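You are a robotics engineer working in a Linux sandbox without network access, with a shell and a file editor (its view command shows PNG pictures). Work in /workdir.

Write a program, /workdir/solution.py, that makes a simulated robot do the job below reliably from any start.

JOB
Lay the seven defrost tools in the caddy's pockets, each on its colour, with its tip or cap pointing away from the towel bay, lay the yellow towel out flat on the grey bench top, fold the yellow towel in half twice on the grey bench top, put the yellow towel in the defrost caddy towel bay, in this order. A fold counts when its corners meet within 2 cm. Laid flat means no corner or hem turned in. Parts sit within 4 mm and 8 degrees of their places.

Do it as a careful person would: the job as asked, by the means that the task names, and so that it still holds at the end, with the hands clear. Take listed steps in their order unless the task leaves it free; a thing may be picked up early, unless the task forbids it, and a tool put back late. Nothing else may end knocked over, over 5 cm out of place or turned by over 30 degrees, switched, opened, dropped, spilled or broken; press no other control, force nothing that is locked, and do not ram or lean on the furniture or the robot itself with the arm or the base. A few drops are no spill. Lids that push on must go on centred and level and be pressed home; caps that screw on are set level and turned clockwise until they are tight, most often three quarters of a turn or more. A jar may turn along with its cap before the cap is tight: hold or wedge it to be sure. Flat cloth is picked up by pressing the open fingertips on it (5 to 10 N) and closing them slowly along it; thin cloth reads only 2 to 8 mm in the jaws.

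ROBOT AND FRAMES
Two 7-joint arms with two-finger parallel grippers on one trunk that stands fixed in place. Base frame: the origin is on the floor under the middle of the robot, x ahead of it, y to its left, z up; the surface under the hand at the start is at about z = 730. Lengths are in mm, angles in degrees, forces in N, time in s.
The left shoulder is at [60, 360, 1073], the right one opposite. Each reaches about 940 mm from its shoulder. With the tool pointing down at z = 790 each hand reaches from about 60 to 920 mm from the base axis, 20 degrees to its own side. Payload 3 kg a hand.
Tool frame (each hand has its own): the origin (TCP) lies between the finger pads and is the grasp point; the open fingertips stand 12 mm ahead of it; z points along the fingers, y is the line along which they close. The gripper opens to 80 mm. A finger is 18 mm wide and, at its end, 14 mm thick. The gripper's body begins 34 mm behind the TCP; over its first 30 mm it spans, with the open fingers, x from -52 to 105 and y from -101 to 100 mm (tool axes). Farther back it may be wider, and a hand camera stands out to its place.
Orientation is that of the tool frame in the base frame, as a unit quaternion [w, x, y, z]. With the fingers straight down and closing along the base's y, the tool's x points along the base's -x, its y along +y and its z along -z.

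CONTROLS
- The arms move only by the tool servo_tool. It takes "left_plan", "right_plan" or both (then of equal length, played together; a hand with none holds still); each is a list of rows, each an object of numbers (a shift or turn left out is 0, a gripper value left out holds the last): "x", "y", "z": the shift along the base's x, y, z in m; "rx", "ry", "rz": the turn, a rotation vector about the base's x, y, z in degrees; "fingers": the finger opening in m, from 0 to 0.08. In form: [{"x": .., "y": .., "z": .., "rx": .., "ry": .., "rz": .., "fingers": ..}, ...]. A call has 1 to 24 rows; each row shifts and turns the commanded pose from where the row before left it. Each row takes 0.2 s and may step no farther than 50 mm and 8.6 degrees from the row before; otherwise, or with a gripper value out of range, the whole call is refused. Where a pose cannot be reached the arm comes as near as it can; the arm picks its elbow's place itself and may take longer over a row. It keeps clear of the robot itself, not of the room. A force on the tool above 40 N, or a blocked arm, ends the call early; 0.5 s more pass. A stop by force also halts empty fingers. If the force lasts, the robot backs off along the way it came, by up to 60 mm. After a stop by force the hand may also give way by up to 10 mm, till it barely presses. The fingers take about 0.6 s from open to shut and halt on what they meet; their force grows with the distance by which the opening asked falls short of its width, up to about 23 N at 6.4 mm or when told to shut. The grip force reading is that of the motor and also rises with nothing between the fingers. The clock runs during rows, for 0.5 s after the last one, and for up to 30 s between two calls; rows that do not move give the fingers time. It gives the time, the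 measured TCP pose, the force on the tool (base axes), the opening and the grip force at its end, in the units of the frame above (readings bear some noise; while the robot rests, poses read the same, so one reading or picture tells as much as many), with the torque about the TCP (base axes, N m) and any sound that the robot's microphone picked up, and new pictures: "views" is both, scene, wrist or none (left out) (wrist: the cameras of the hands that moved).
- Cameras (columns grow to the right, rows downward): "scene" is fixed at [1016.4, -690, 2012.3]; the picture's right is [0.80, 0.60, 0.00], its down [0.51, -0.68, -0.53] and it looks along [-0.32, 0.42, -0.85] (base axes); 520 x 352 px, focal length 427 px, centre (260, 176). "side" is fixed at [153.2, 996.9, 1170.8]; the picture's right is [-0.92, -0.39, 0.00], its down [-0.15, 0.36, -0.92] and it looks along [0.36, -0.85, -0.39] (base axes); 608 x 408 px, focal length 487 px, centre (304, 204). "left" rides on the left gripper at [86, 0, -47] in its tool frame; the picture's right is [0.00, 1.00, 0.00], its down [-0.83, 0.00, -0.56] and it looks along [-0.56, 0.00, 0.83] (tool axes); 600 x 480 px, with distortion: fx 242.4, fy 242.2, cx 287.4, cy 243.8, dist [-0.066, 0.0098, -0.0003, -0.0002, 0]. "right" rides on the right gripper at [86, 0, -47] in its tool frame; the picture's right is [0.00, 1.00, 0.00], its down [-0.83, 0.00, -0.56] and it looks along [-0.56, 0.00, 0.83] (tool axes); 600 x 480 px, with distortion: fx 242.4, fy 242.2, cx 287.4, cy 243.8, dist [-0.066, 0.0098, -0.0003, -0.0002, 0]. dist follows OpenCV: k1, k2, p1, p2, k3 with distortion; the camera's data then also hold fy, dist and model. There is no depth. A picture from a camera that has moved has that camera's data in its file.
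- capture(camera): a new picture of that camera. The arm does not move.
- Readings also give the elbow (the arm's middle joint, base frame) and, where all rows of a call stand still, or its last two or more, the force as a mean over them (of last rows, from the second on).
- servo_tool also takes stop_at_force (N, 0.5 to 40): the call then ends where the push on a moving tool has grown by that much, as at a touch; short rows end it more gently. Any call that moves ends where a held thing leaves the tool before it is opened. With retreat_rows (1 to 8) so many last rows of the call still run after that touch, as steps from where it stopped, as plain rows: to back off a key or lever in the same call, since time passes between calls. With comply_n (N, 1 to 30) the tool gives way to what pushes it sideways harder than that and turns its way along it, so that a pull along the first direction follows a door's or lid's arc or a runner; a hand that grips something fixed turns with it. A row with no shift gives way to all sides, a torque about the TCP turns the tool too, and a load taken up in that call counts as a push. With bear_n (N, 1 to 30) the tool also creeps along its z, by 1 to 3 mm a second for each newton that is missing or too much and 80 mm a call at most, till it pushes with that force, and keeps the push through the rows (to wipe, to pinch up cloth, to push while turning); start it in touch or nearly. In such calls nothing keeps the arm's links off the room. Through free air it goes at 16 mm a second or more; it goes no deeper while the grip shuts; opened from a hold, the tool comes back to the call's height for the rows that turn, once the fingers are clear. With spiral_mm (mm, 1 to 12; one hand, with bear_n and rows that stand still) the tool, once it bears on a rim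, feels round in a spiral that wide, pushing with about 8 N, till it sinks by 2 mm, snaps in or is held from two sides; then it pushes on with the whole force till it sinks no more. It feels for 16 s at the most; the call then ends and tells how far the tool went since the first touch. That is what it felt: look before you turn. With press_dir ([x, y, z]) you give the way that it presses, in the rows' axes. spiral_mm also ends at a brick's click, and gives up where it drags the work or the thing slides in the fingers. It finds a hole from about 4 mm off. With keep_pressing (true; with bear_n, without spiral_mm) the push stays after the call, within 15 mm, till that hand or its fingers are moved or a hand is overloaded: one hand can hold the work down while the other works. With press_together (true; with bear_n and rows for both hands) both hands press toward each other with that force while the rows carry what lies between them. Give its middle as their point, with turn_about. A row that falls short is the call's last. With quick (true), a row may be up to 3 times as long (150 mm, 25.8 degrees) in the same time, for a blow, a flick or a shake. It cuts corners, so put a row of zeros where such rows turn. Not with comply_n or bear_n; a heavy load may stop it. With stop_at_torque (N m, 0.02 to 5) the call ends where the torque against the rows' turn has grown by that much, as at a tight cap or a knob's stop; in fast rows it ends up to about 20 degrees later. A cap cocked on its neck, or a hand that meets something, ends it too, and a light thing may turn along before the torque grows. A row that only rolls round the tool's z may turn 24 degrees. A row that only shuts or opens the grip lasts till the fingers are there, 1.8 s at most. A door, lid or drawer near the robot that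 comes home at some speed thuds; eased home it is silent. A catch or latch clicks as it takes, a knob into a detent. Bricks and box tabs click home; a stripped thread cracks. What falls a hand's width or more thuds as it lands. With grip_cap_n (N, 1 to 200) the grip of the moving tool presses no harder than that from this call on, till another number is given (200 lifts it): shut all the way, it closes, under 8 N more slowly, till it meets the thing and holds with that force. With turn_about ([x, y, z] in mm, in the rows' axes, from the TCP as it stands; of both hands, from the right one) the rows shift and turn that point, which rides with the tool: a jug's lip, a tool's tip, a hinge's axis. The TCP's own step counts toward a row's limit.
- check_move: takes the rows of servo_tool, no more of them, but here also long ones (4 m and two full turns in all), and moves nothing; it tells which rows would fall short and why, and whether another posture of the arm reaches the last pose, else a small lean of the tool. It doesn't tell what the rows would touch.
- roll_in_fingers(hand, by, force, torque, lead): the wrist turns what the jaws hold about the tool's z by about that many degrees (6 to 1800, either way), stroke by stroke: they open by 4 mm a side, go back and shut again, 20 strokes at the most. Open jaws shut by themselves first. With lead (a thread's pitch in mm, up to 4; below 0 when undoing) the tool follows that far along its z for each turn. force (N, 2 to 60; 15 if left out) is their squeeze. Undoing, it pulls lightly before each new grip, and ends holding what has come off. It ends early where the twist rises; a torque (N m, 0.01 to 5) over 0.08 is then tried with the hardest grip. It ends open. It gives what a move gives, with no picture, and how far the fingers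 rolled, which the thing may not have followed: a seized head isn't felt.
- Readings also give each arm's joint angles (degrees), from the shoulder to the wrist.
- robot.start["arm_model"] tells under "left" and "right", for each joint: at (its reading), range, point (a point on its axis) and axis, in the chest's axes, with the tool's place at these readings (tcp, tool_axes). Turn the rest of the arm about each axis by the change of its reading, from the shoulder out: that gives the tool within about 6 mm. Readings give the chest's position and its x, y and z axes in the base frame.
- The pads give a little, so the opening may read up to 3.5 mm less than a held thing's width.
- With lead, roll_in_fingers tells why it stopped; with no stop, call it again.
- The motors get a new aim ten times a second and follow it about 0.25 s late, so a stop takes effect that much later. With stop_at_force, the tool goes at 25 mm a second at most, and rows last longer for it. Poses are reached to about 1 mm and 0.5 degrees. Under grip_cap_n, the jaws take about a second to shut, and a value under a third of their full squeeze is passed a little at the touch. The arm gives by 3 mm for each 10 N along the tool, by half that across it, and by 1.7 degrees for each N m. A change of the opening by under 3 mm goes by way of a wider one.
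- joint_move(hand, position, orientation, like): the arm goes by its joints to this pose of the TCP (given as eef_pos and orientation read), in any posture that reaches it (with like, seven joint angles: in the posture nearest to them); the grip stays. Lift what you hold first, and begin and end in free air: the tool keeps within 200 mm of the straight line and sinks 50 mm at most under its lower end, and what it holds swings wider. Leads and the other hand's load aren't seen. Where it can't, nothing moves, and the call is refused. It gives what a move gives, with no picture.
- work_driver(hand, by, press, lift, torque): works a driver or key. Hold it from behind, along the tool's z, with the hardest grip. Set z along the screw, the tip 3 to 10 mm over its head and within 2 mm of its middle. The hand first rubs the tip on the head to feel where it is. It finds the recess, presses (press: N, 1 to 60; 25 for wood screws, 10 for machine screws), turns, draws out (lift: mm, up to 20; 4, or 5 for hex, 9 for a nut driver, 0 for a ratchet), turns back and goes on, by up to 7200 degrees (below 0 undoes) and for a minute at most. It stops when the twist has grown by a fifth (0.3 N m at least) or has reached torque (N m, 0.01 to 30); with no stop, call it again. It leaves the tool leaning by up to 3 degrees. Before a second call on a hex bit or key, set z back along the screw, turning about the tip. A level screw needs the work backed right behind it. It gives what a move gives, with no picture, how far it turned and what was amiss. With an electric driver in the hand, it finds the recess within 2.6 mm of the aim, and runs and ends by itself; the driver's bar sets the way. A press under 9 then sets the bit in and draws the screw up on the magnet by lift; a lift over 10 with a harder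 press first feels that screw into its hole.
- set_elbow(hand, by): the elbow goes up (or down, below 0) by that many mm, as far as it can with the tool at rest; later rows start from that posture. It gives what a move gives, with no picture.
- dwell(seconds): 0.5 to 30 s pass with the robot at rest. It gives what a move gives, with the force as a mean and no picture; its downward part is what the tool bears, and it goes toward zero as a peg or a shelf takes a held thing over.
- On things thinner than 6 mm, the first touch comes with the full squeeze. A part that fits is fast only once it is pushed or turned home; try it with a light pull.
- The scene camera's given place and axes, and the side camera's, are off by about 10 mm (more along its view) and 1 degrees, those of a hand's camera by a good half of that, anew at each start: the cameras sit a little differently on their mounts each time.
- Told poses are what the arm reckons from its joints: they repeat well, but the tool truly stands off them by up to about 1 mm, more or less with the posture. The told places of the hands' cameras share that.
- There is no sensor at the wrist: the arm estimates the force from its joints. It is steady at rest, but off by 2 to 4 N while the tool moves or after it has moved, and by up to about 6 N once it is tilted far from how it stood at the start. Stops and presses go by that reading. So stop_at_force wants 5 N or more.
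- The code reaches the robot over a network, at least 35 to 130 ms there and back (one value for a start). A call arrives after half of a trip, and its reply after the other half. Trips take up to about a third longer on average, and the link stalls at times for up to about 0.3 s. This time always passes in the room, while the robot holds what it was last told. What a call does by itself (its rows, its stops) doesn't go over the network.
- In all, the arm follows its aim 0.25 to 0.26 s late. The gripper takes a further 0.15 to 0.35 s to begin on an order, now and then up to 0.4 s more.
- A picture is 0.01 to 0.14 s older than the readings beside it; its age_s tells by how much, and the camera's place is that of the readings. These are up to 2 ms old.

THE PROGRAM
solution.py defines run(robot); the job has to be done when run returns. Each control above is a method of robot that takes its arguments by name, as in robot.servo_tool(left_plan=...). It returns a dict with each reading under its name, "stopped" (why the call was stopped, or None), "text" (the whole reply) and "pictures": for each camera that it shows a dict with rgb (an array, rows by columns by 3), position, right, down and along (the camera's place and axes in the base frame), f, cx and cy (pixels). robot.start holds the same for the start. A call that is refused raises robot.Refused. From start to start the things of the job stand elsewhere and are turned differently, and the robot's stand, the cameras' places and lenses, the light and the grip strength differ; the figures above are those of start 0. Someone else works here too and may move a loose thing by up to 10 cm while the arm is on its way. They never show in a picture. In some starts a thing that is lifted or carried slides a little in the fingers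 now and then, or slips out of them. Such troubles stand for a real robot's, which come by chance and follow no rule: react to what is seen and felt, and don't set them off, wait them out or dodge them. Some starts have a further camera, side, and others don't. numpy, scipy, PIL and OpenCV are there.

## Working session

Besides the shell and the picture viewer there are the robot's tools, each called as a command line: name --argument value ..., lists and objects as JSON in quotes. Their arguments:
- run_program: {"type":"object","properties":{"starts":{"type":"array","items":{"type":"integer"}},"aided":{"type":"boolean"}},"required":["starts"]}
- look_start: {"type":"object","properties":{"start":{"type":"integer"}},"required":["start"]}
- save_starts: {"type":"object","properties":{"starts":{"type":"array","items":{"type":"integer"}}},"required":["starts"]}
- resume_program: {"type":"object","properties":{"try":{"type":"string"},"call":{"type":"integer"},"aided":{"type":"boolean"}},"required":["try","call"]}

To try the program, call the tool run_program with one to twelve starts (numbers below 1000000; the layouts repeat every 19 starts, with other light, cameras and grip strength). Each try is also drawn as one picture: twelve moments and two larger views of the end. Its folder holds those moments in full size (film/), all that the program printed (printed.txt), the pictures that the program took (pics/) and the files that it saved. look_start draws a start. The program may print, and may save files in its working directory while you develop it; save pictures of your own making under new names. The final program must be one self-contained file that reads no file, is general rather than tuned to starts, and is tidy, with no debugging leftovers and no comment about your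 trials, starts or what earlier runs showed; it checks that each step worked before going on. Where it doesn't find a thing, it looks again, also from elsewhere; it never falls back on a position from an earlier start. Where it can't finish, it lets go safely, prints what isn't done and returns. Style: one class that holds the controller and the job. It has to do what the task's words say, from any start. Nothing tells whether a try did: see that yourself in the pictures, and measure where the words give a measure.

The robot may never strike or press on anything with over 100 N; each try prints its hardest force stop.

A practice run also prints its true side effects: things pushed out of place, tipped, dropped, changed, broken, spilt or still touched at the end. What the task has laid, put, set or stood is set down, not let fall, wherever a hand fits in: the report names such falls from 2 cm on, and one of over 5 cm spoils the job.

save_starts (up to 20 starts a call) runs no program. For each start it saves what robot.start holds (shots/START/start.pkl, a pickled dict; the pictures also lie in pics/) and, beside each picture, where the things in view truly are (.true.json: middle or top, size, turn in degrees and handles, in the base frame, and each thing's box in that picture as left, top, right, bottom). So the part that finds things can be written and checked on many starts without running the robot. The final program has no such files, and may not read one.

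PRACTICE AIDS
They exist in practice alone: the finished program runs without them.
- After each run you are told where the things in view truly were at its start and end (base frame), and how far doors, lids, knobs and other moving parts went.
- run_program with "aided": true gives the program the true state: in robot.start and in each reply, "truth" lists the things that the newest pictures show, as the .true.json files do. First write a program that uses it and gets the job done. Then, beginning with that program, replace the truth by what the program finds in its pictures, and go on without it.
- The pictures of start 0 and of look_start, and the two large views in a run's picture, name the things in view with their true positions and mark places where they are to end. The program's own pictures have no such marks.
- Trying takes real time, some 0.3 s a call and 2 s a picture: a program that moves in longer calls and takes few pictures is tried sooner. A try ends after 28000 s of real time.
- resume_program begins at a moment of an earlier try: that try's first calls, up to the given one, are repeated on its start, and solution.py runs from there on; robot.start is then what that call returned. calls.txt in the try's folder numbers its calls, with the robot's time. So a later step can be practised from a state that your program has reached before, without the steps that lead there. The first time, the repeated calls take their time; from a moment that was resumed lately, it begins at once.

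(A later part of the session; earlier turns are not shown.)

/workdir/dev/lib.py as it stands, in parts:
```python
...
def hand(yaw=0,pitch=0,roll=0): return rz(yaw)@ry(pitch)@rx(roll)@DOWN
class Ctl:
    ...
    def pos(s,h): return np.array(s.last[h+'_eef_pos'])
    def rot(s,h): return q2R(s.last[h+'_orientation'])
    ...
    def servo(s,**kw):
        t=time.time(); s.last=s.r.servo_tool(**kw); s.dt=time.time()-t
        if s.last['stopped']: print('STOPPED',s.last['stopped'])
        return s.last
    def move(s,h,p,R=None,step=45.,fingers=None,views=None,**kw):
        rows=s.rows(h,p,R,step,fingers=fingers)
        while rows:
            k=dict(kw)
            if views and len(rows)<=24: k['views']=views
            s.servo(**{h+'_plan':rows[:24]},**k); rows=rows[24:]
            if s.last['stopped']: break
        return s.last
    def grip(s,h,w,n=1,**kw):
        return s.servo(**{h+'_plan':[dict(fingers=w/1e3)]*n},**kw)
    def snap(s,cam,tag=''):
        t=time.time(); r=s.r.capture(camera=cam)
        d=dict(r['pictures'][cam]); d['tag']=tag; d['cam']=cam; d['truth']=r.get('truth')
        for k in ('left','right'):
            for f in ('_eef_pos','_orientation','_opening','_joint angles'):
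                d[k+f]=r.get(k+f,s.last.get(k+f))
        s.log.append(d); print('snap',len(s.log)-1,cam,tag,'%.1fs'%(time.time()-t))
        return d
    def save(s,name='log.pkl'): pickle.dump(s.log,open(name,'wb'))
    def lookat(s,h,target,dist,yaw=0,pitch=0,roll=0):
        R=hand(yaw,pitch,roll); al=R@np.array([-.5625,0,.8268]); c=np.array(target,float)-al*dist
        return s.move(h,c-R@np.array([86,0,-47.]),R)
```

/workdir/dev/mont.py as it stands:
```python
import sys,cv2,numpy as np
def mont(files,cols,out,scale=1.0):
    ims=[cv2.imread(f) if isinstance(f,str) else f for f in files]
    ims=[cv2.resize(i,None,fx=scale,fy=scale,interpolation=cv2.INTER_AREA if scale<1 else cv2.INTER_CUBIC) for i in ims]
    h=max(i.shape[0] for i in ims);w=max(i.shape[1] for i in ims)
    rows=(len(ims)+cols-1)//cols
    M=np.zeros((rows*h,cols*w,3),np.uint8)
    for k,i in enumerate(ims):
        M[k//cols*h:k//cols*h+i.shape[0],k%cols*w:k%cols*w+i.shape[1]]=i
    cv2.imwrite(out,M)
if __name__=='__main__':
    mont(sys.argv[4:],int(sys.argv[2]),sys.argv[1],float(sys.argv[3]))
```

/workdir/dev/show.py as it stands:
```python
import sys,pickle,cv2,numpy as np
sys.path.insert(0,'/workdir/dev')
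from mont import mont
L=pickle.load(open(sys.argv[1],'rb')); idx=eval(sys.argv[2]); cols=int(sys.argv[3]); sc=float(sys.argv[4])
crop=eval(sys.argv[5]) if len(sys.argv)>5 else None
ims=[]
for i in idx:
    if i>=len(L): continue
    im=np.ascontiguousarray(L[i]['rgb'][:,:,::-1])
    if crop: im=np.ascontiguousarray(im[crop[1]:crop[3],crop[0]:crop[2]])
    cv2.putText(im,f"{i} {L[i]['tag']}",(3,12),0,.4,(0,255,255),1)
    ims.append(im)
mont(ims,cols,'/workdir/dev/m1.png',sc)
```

View /workdir/dev/m2.png

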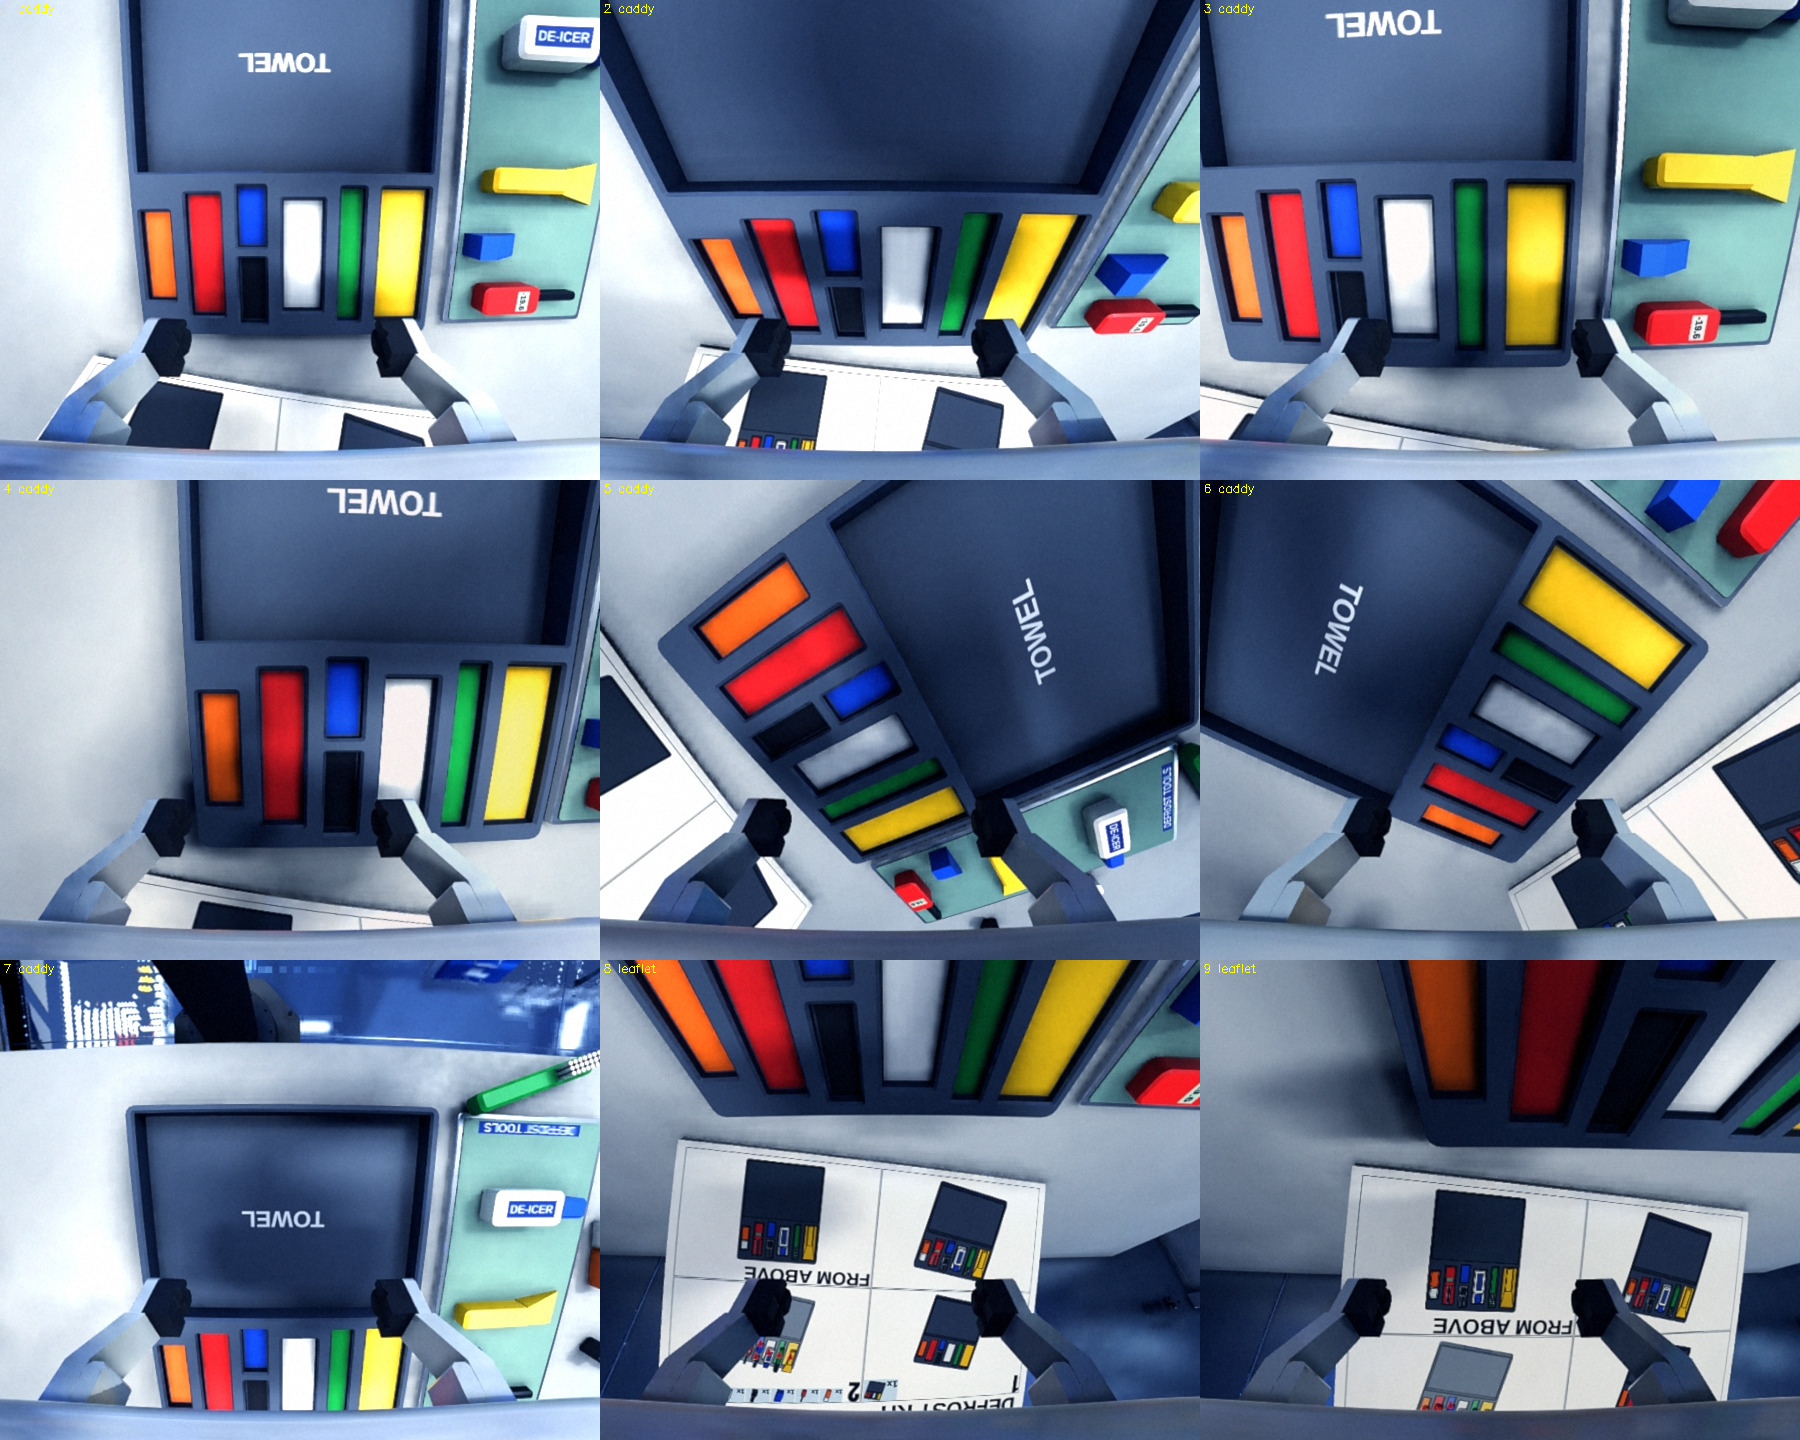

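View /workdir/dev/m1.png

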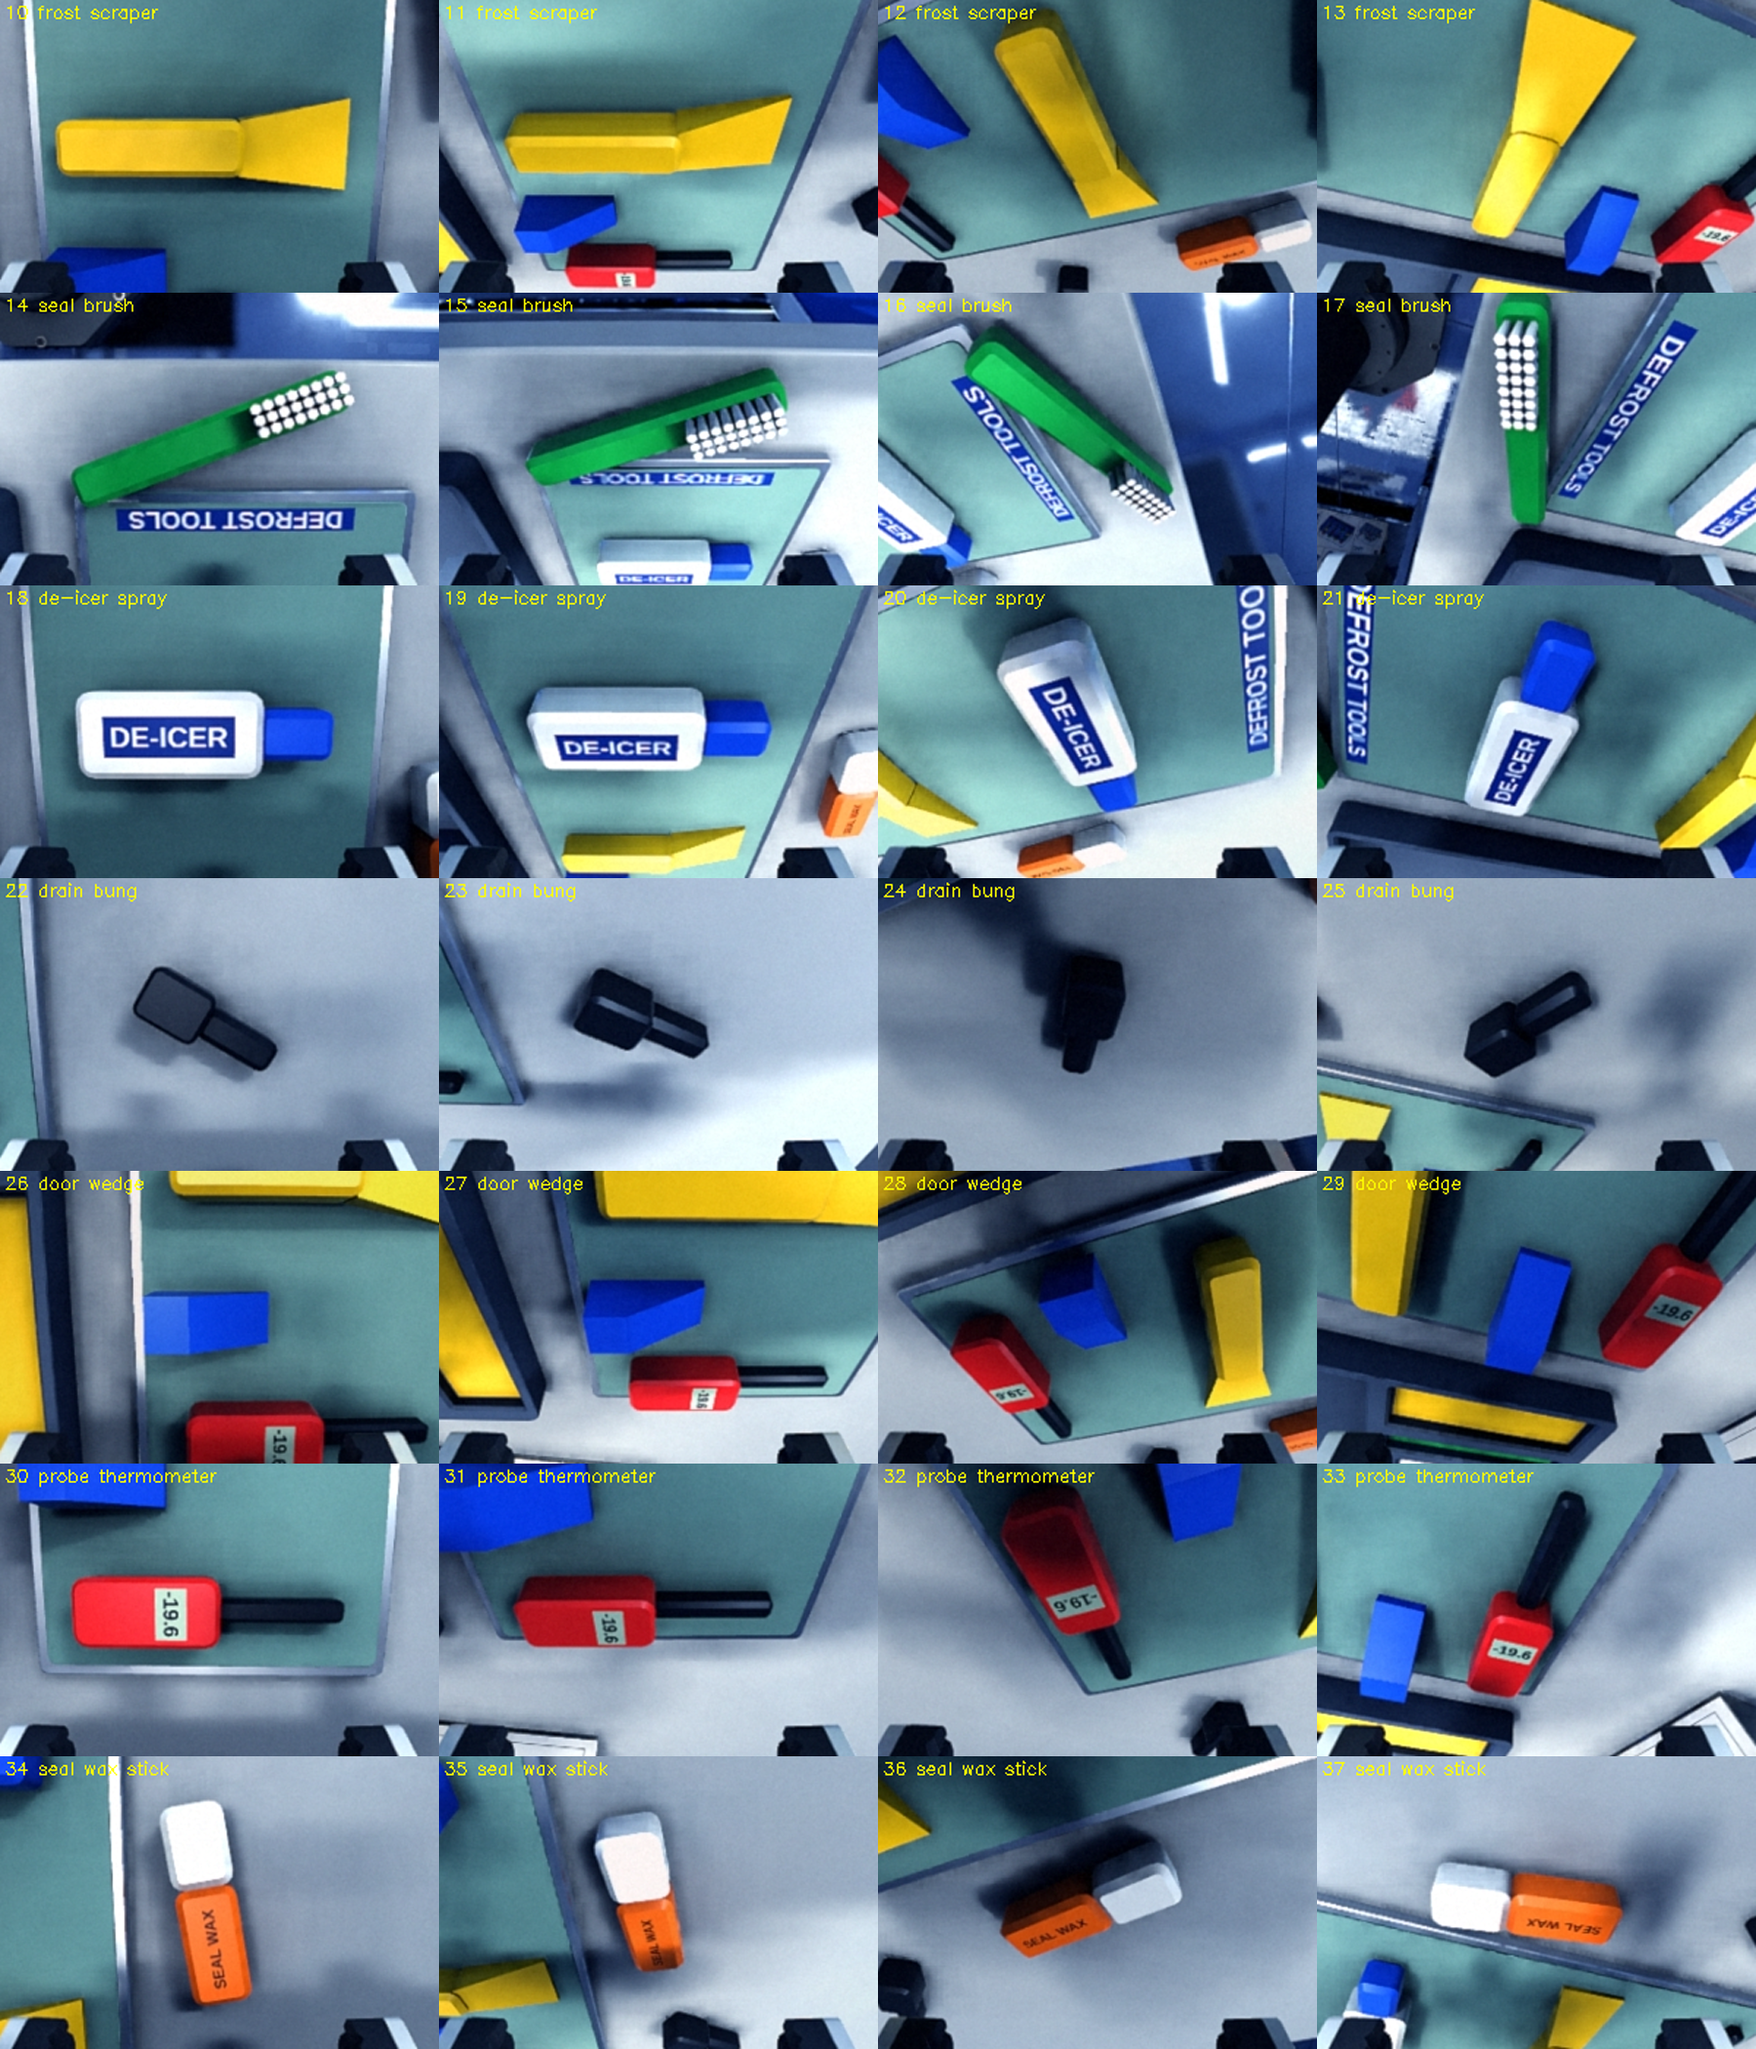

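```bash
cd /workdir; cat > solution.py <<'E'
import sys,os,time
sys.path.insert(0,'/workdir/dev')
from lib import *
def tw(r):
    for t in r.get('truth') or []:
        if t['name']=='yellow towel': print('   towel',t['own_corners'],t['lies_open'],t['top_z'])
def run(robot):
    c=Ctl(robot); t0=time.time()
    T={t['name']:t for t in robot.start['truth']}
    oc=np.array(T['yellow towel']['own_corners']); cen=np.array(T['yellow towel']['centre'])
    def rep(tag,h='right'): print(tag,'dt %.1f'%c.dt,'t',c.last['time'],c.pos(h),c.last[h+'_contact_force'],c.last[h+'_opening'],c.last[h+'_grasp_force'])
    # touch the bare bench
    c.move('right',[500,-250,770],hand(0),fingers=40); rep('above')
    c.move('right',[500,-250,735],hand(0),step=5,stop_at_force=6); rep('touch'); c.snap('right','touch')
    c.move('right',[500,-250,880],hand(0)); 
    p=oc[2]; d=cen-p; d[2]=0; d/=np.linalg.norm(d); g=p+d*20
    yaw=np.degrees(np.arctan2(d[1],d[0]))-90
    c.move('right',[g[0],g[1],880],hand(yaw)); c.snap('right','over')
    c.move('right',[g[0],g[1],750],hand(yaw),fingers=40); rep('above'); c.snap('right','over')
    c.servo(right_plan=[{}]*4,bear_n=7); rep('bear')
    c.servo(right_plan=[dict(fingers=w/1e3) for w in (35,30,25,20,15,10,5,0,0,0)],bear_n=7); rep('pinch'); c.snap('right','pinch')
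    c.move('right',[g[0],g[1],850],hand(yaw),step=25); rep('lift'); tw(c.snap('right','lift'))
    c.move('right',[600,-350,1050],hand(0),step=30); rep('lift'); tw(c.snap('right','lift'))
    c.move('right',[600,-300,1250],hand(0),step=30); rep('lift'); tw(c.snap('right','lift'))
    c.move('left',[450,150,1050],hand(-70,-30)); rep('left','left'); tw(c.snap('left','hang'));c.snap('side','hang');c.snap('scene','hang')
    for a in (45,90,135):
        c.move('right',[600,-300,1250],hand(a),step=30); rep('turn'); tw(c.snap('left','hang'))
    c.save(); print(time.time()-t0)
E
```

```text
(no output)
```

run_program --starts '[1]' --aided true

```text
start 1: the program ran to its end; ended at 38 s after 27 calls; force stops 1, the hardest at 40 N; side effects: defrost towel is still touched; picture: runs/005_start1/film.png
truly, at the start (base frame, mm): frost scraper middle [565.0, 415.0, 748.0], turned 0.0 degrees; seal brush middle [334.0, 398.0, 748.0], turned 21.0 degrees; de-icer spray middle [448.0, 415.0, 749.0], turned 0.0 degrees; drain bung middle [637.0, 568.0, 741.0], turned -31.0 degrees; door wedge middle [625.0, 370.0, 750.0], turned 0.0 degrees; probe thermometer middle [678.0, 415.0, 748.0], turned 0.0 degrees; seal wax stick middle [503.0, 530.0, 740.0], turned 100.0 degrees; yellow towel middle [694.0, -405.0, 755.0], its own corners [[593.0, -375.0, 739.0], [705.0, -418.0, 733.0], [794.0, -495.0, 733.0], [617.0, -382.0, 749.0]], 22% lying open; grey bench top top [725.0, -275.0, 730.0], turned -90.0 degrees; defrost caddy towel bay top [463.0, 170.0, 734.0], turned -90.0 degrees; defrost caddy middle [535.0, 170.0, 742.0], turned -90.0 degrees; tool board middle [535.0, 415.0, 734.0], turned -90.0 degrees; leaflet middle [883.0, 150.0,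 863.0], turned -101.0 degrees
truly, at the end (base frame, mm): frost scraper middle [565.0, 415.0, 748.0], turned 0.0 degrees; seal brush middle [334.0, 398.0, 748.0], turned 21.0 degrees; de-icer spray middle [448.0, 415.0, 749.0], turned 0.0 degrees; drain bung middle [637.0, 568.0, 741.0], turned -31.0 degrees; door wedge middle [625.0, 370.0, 750.0], turned 0.0 degrees; probe thermometer middle [678.0, 415.0, 748.0], turned 0.0 degrees; seal wax stick middle [503.0, 530.0, 740.0], turned 100.0 degrees; yellow towel middle [609.0, -308.0, 1022.0], its own corners [[584.0, -269.0, 800.0], [634.0, -355.0, 938.0], [641.0, -252.0, 1211.0], [657.0, -288.0, 946.0]], 12% lying open; grey bench top top [725.0, -275.0, 730.0], turned -90.0 degrees; defrost caddy towel bay top [463.0, 170.0, 734.0], turned -90.0 degrees; defrost caddy middle [535.0, 170.0, 742.0], turned -90.0 degrees; tool board middle [535.0, 415.0, 734.0], turned -90.0 degrees
above dt 2.0 t 2.0 [ 499.7 -250.   770. ] [-0.7, 1.3, 0.7] 40.0 0.0
STOPPED stopped in row 8 (right hand): the force on the tool passed its limit at 40 N (the readings are from after the stop); the commanded pose is now the measured one
touch dt 2.1 t 4.1 [ 499.9 -250.3  742.6] [-0.4, 0.5, -0.2] 40.0 0.0
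snap 0 right touch 2.4s
snap 1 right over 1.4s
above dt 3.3 t 10.5 [ 779.2 -482.1  750.4] [-0.2, 2.1, 2.6] 40.0 0.0
snap 2 right over 1.8s
bear dt 7.2 t 12.0 [ 779.7 -482.1  749.4] [-1.4, 1.8, 5.8] 40.0 0.4
pinch dt 33.3 t 21.2 [ 780.1 -481.6  749.3] [-0.9, 0.5, 6.7] 6.6 5.7
snap 3 right pinch 1.6s
lift dt 4.6 t 23.0 [ 777.7 -481.8  845.2] [-0.4, 0.4, -0.6] 2.4 43.1
snap 4 right lift 1.8s
   towel [[596.0, -374.0, 740.0], [706.0, -422.0, 733.0], [810.0, -514.0, 773.0], [621.0, -378.0, 746.0]] 0.22 835.0
lift dt 10.4 t 25.9 [ 599.  -350.2 1049. ] [0.2, -0.2, -0.8] 2.4 43.3
snap 5 right lift 1.3s
   towel [[590.0, -350.0, 735.0], [535.0, -250.0, 752.0], [551.0, -409.0, 998.0], [567.0, -328.0, 748.0]] 0.17 1040.0
lift dt 5.5 t 28.0 [ 601.1 -299.5 1250.2] [-1.1, 1.2, -0.5] 2.4 43.2
snap 6 right lift 2.2s
   towel [[635.0, -316.0, 803.0], [548.0, -247.0, 938.0], [574.0, -366.0, 1203.0], [546.0, -323.0, 952.0]] 0.12 1241.0
left dt 7.6 t 30.5 [ 449.2  149.5 1050.3] [3.0, -0.9, -1.0] 79.9 0.0
snap 7 left hang 2.2s
   towel [[636.0, -325.0, 804.0], [543.0, -262.0, 937.0], [593.0, -364.0, 1203.0], [547.0, -333.0, 953.0]] 0.12 1241.0
snap 8 side hang 1.9s
snap 9 scene hang 1.6s
turn dt 7.7 t 33.6 [ 600.4 -299.9 1248.5] [-0.7, 0.5, 0.3] 2.4 42.7
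snap 10 left hang 1.4s
   towel [[642.0, -290.0, 801.0], [531.0, -310.0, 935.0], [639.0, -355.0, 1202.0], [595.0, -359.0, 946.0]] 0.12 1239.0
turn dt 3.7 t 35.5 [ 599.5 -299.9 1250.4] [0.7, -0.1, -1.0] 2.2 43.0
snap 11 left hang 1.3s
   towel [[602.0, -259.0, 803.0], [589.0, -364.0, 936.0], [660.0, -288.0, 1210.0], [651.0, -321.0, 948.0]] 0.12 1242.0
turn dt 5.4 t 37.6 [ 599.6 -299.9 1249.3] [-0.5, -0.1, -0.1] 1.8 41.5
snap 12 left hang 2.1s
   towel [[585.0, -268.0, 800.0], [632.0, -357.0, 938.0], [644.0, -253.0, 1211.0], [658.0, -291.0, 947.0]] 0.11 1244.0
121.34937453269958
```

```bash
cd /workdir; python3 dev/show.py runs/005_start1/log.pkl "range(1,13)" 3 1
```

```text
(no output)
```

View /workdir/dev/m1.png

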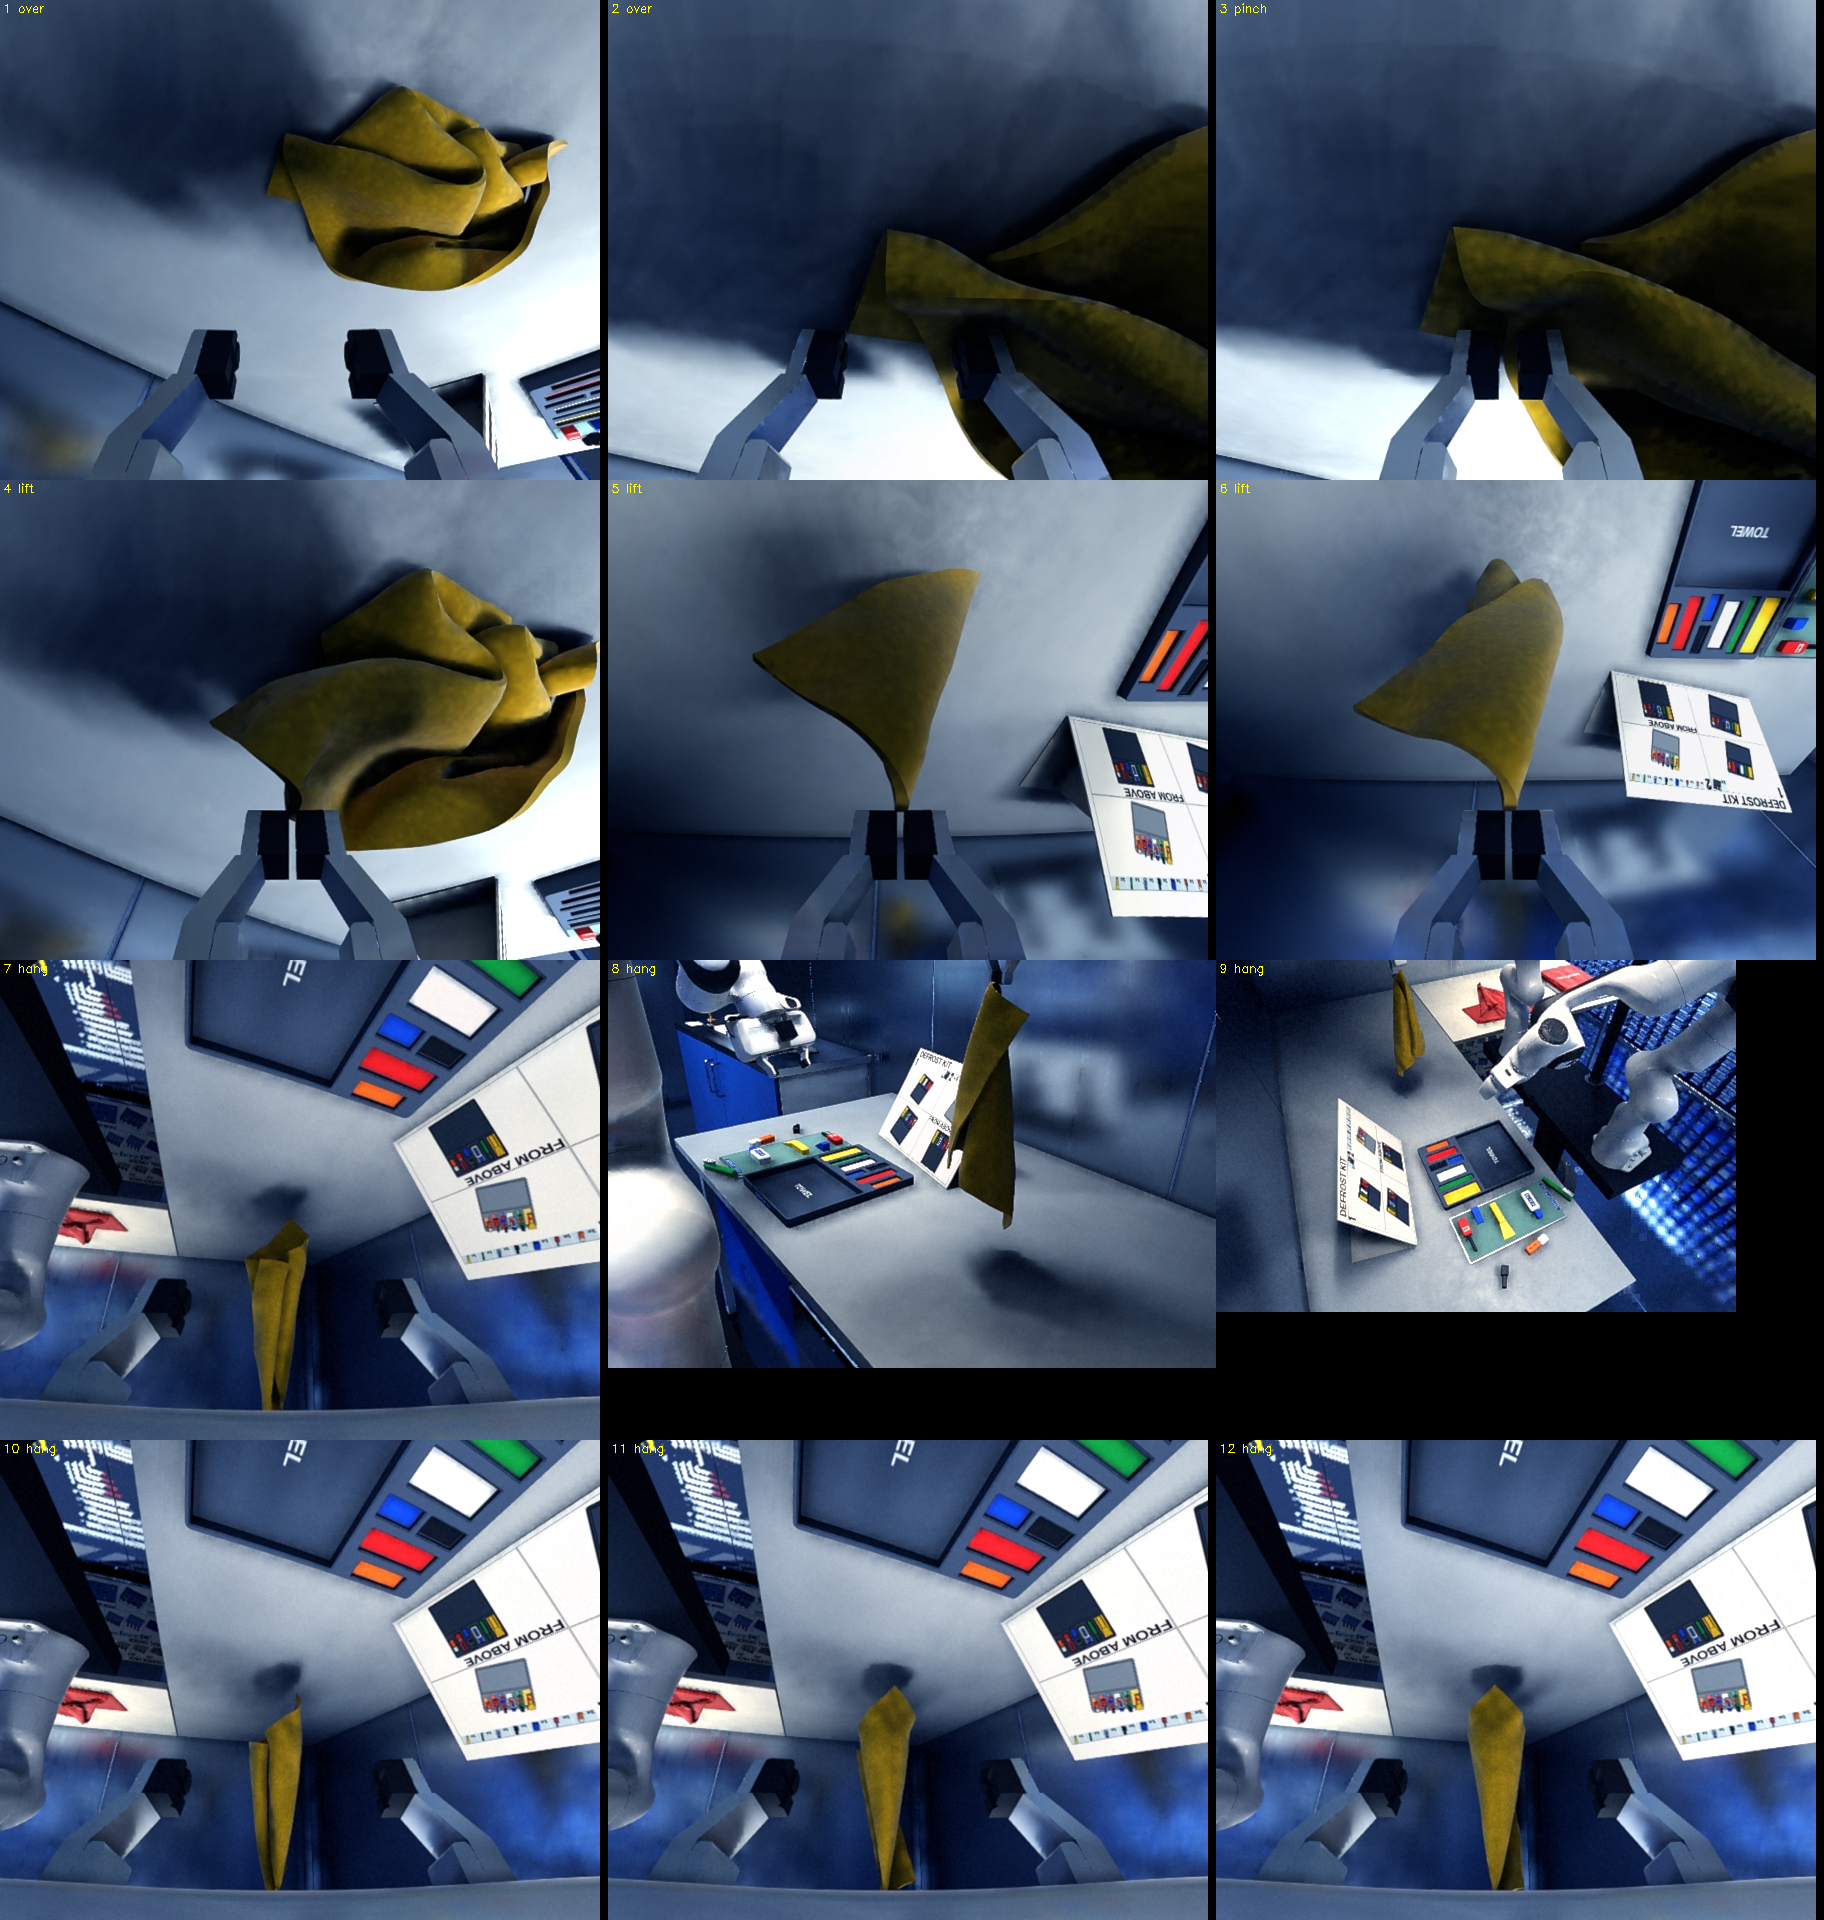

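```bash
cd /workdir; cat >> dev/lib.py <<'E'
def towel(d):
    for t in d.get('truth') or []:
        if t['name']=='yellow towel': return t
def tw(d):
    t=towel(d)
    if t: print('   towel',np.array(t['own_corners']).astype(int).tolist(),t['lies_open'],t['top_z'])
    return t
def path(c,h,pts,step=30,**kw):
    rows=[];p0=c.pos(h);R0=c.rot(h)
    for p,R in pts:
        R=R0 if R is None else R
        rows+=c.rows(h,p,R,step,p0=p0,R0=R0);p0=np.array(p,float);R0=R
    while rows:
        c.servo(**{h+'_plan':rows[:24]},**kw);rows=rows[24:]
        if c.last['stopped']:break
def path2(c,pts,step=30,**kw):
    L=[];Rr=[];pl,Rl,pr,Rq=c.pos('left'),c.rot('left'),c.pos('right'),c.rot('right')
    for a,A,b,B in pts:
        A=Rl if A is None else A;B=Rq if B is None else B
        n=max(len(c.rows('left',a,A,step,p0=pl,R0=Rl)),len(c.rows('right',b,B,step,p0=pr,R0=Rq)))
        L+=c.rows('left',a,A,n=n,p0=pl,R0=Rl);Rr+=c.rows('right',b,B,n=n,p0=pr,R0=Rq)
        pl,Rl,pr,Rq=np.array(a,float),A,np.array(b,float),B
    while L:
        c.servo(left_plan=L[:24],right_plan=Rr[:24],**kw);L=L[24:];Rr=Rr[24:]
        if c.last['stopped']:break
def rep(c,tag,h='right'): print(tag,'dt %.1f'%c.dt,'t',c.last['time'],c.pos(h),c.last[h+'_contact_force'],c.last[h+'_opening'],c.last[h+'_grasp_force'])
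E
cat > solution.py <<'E'
import sys,os,time
sys.path.insert(0,'/workdir/dev')
from lib import *
def run(robot):
    c=Ctl(robot); t0=time.time(); print('start',time.strftime('%X'))
    t=towel(robot.start); cen=np.array(t['centre'])
    def pinch(g,yaw,w,z0=752):
        c.move('right',[g[0],g[1],860],hand(yaw),fingers=w)
        c.move('right',[g[0],g[1],z0],hand(yaw),step=25); rep(c,'above')
        c.servo(right_plan=[{}]*3,bear_n=7); rep(c,'bear')
        c.servo(right_plan=[dict(fingers=x/1e3) for x in (w*.66,w*.33,0)],bear_n=7); rep(c,'pinch'); c.snap('right','pinch')
    def look(x,y):
        c.lookat('right',[x,y,730],400,0,28); return tw(c.snap('right','look'))
    pinch(cen,0,60,765)
    path(c,'right',[([cen[0],cen[1],900],None),([600,-200,1200],hand(0))]); rep(c,'hang'); t=tw(c.snap('right','hang'))
    low=min(p[2] for p in t['own_corners']); L=1200-low
    path(c,'right',[([600,-200,730+L-10],None),([600,-200-L*1.15,775],None)]); rep(c,'laid')
    c.grip('right',50); c.move('right',c.pos('right')+[0,0,100])
    t=look(600,-400)
    oc=np.array(t['own_corners']); p=oc[np.argmax(oc[:,1])]
    pinch(p+[0,-25,0],90,36)
    path(c,'right',[([p[0],p[1]-25,900],None),([600,-300,1270],hand(0))]); rep(c,'hang'); t=tw(c.snap('right','hang'))
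    c.move('left',[500,150,950],hand(-75,-45)); tw(c.snap('left','hang'))
    for a in (-45,-90,45,90):
        c.move('right',[600,-300,1270],hand(a)); tw(c.snap('left','hang'))
    L=1270-min(p[2] for p in t['own_corners'])
    path(c,'right',[([600,-200,730+L-10],None),([600,-200-L*1.15,775],None)]); rep(c,'laid')
    c.grip('right',50); c.move('right',c.pos('right')+[0,0,100])
    t=look(600,-450)
    c.save(); print(time.time()-t0,time.strftime('%X'))
E
```

```text
(no output)
```

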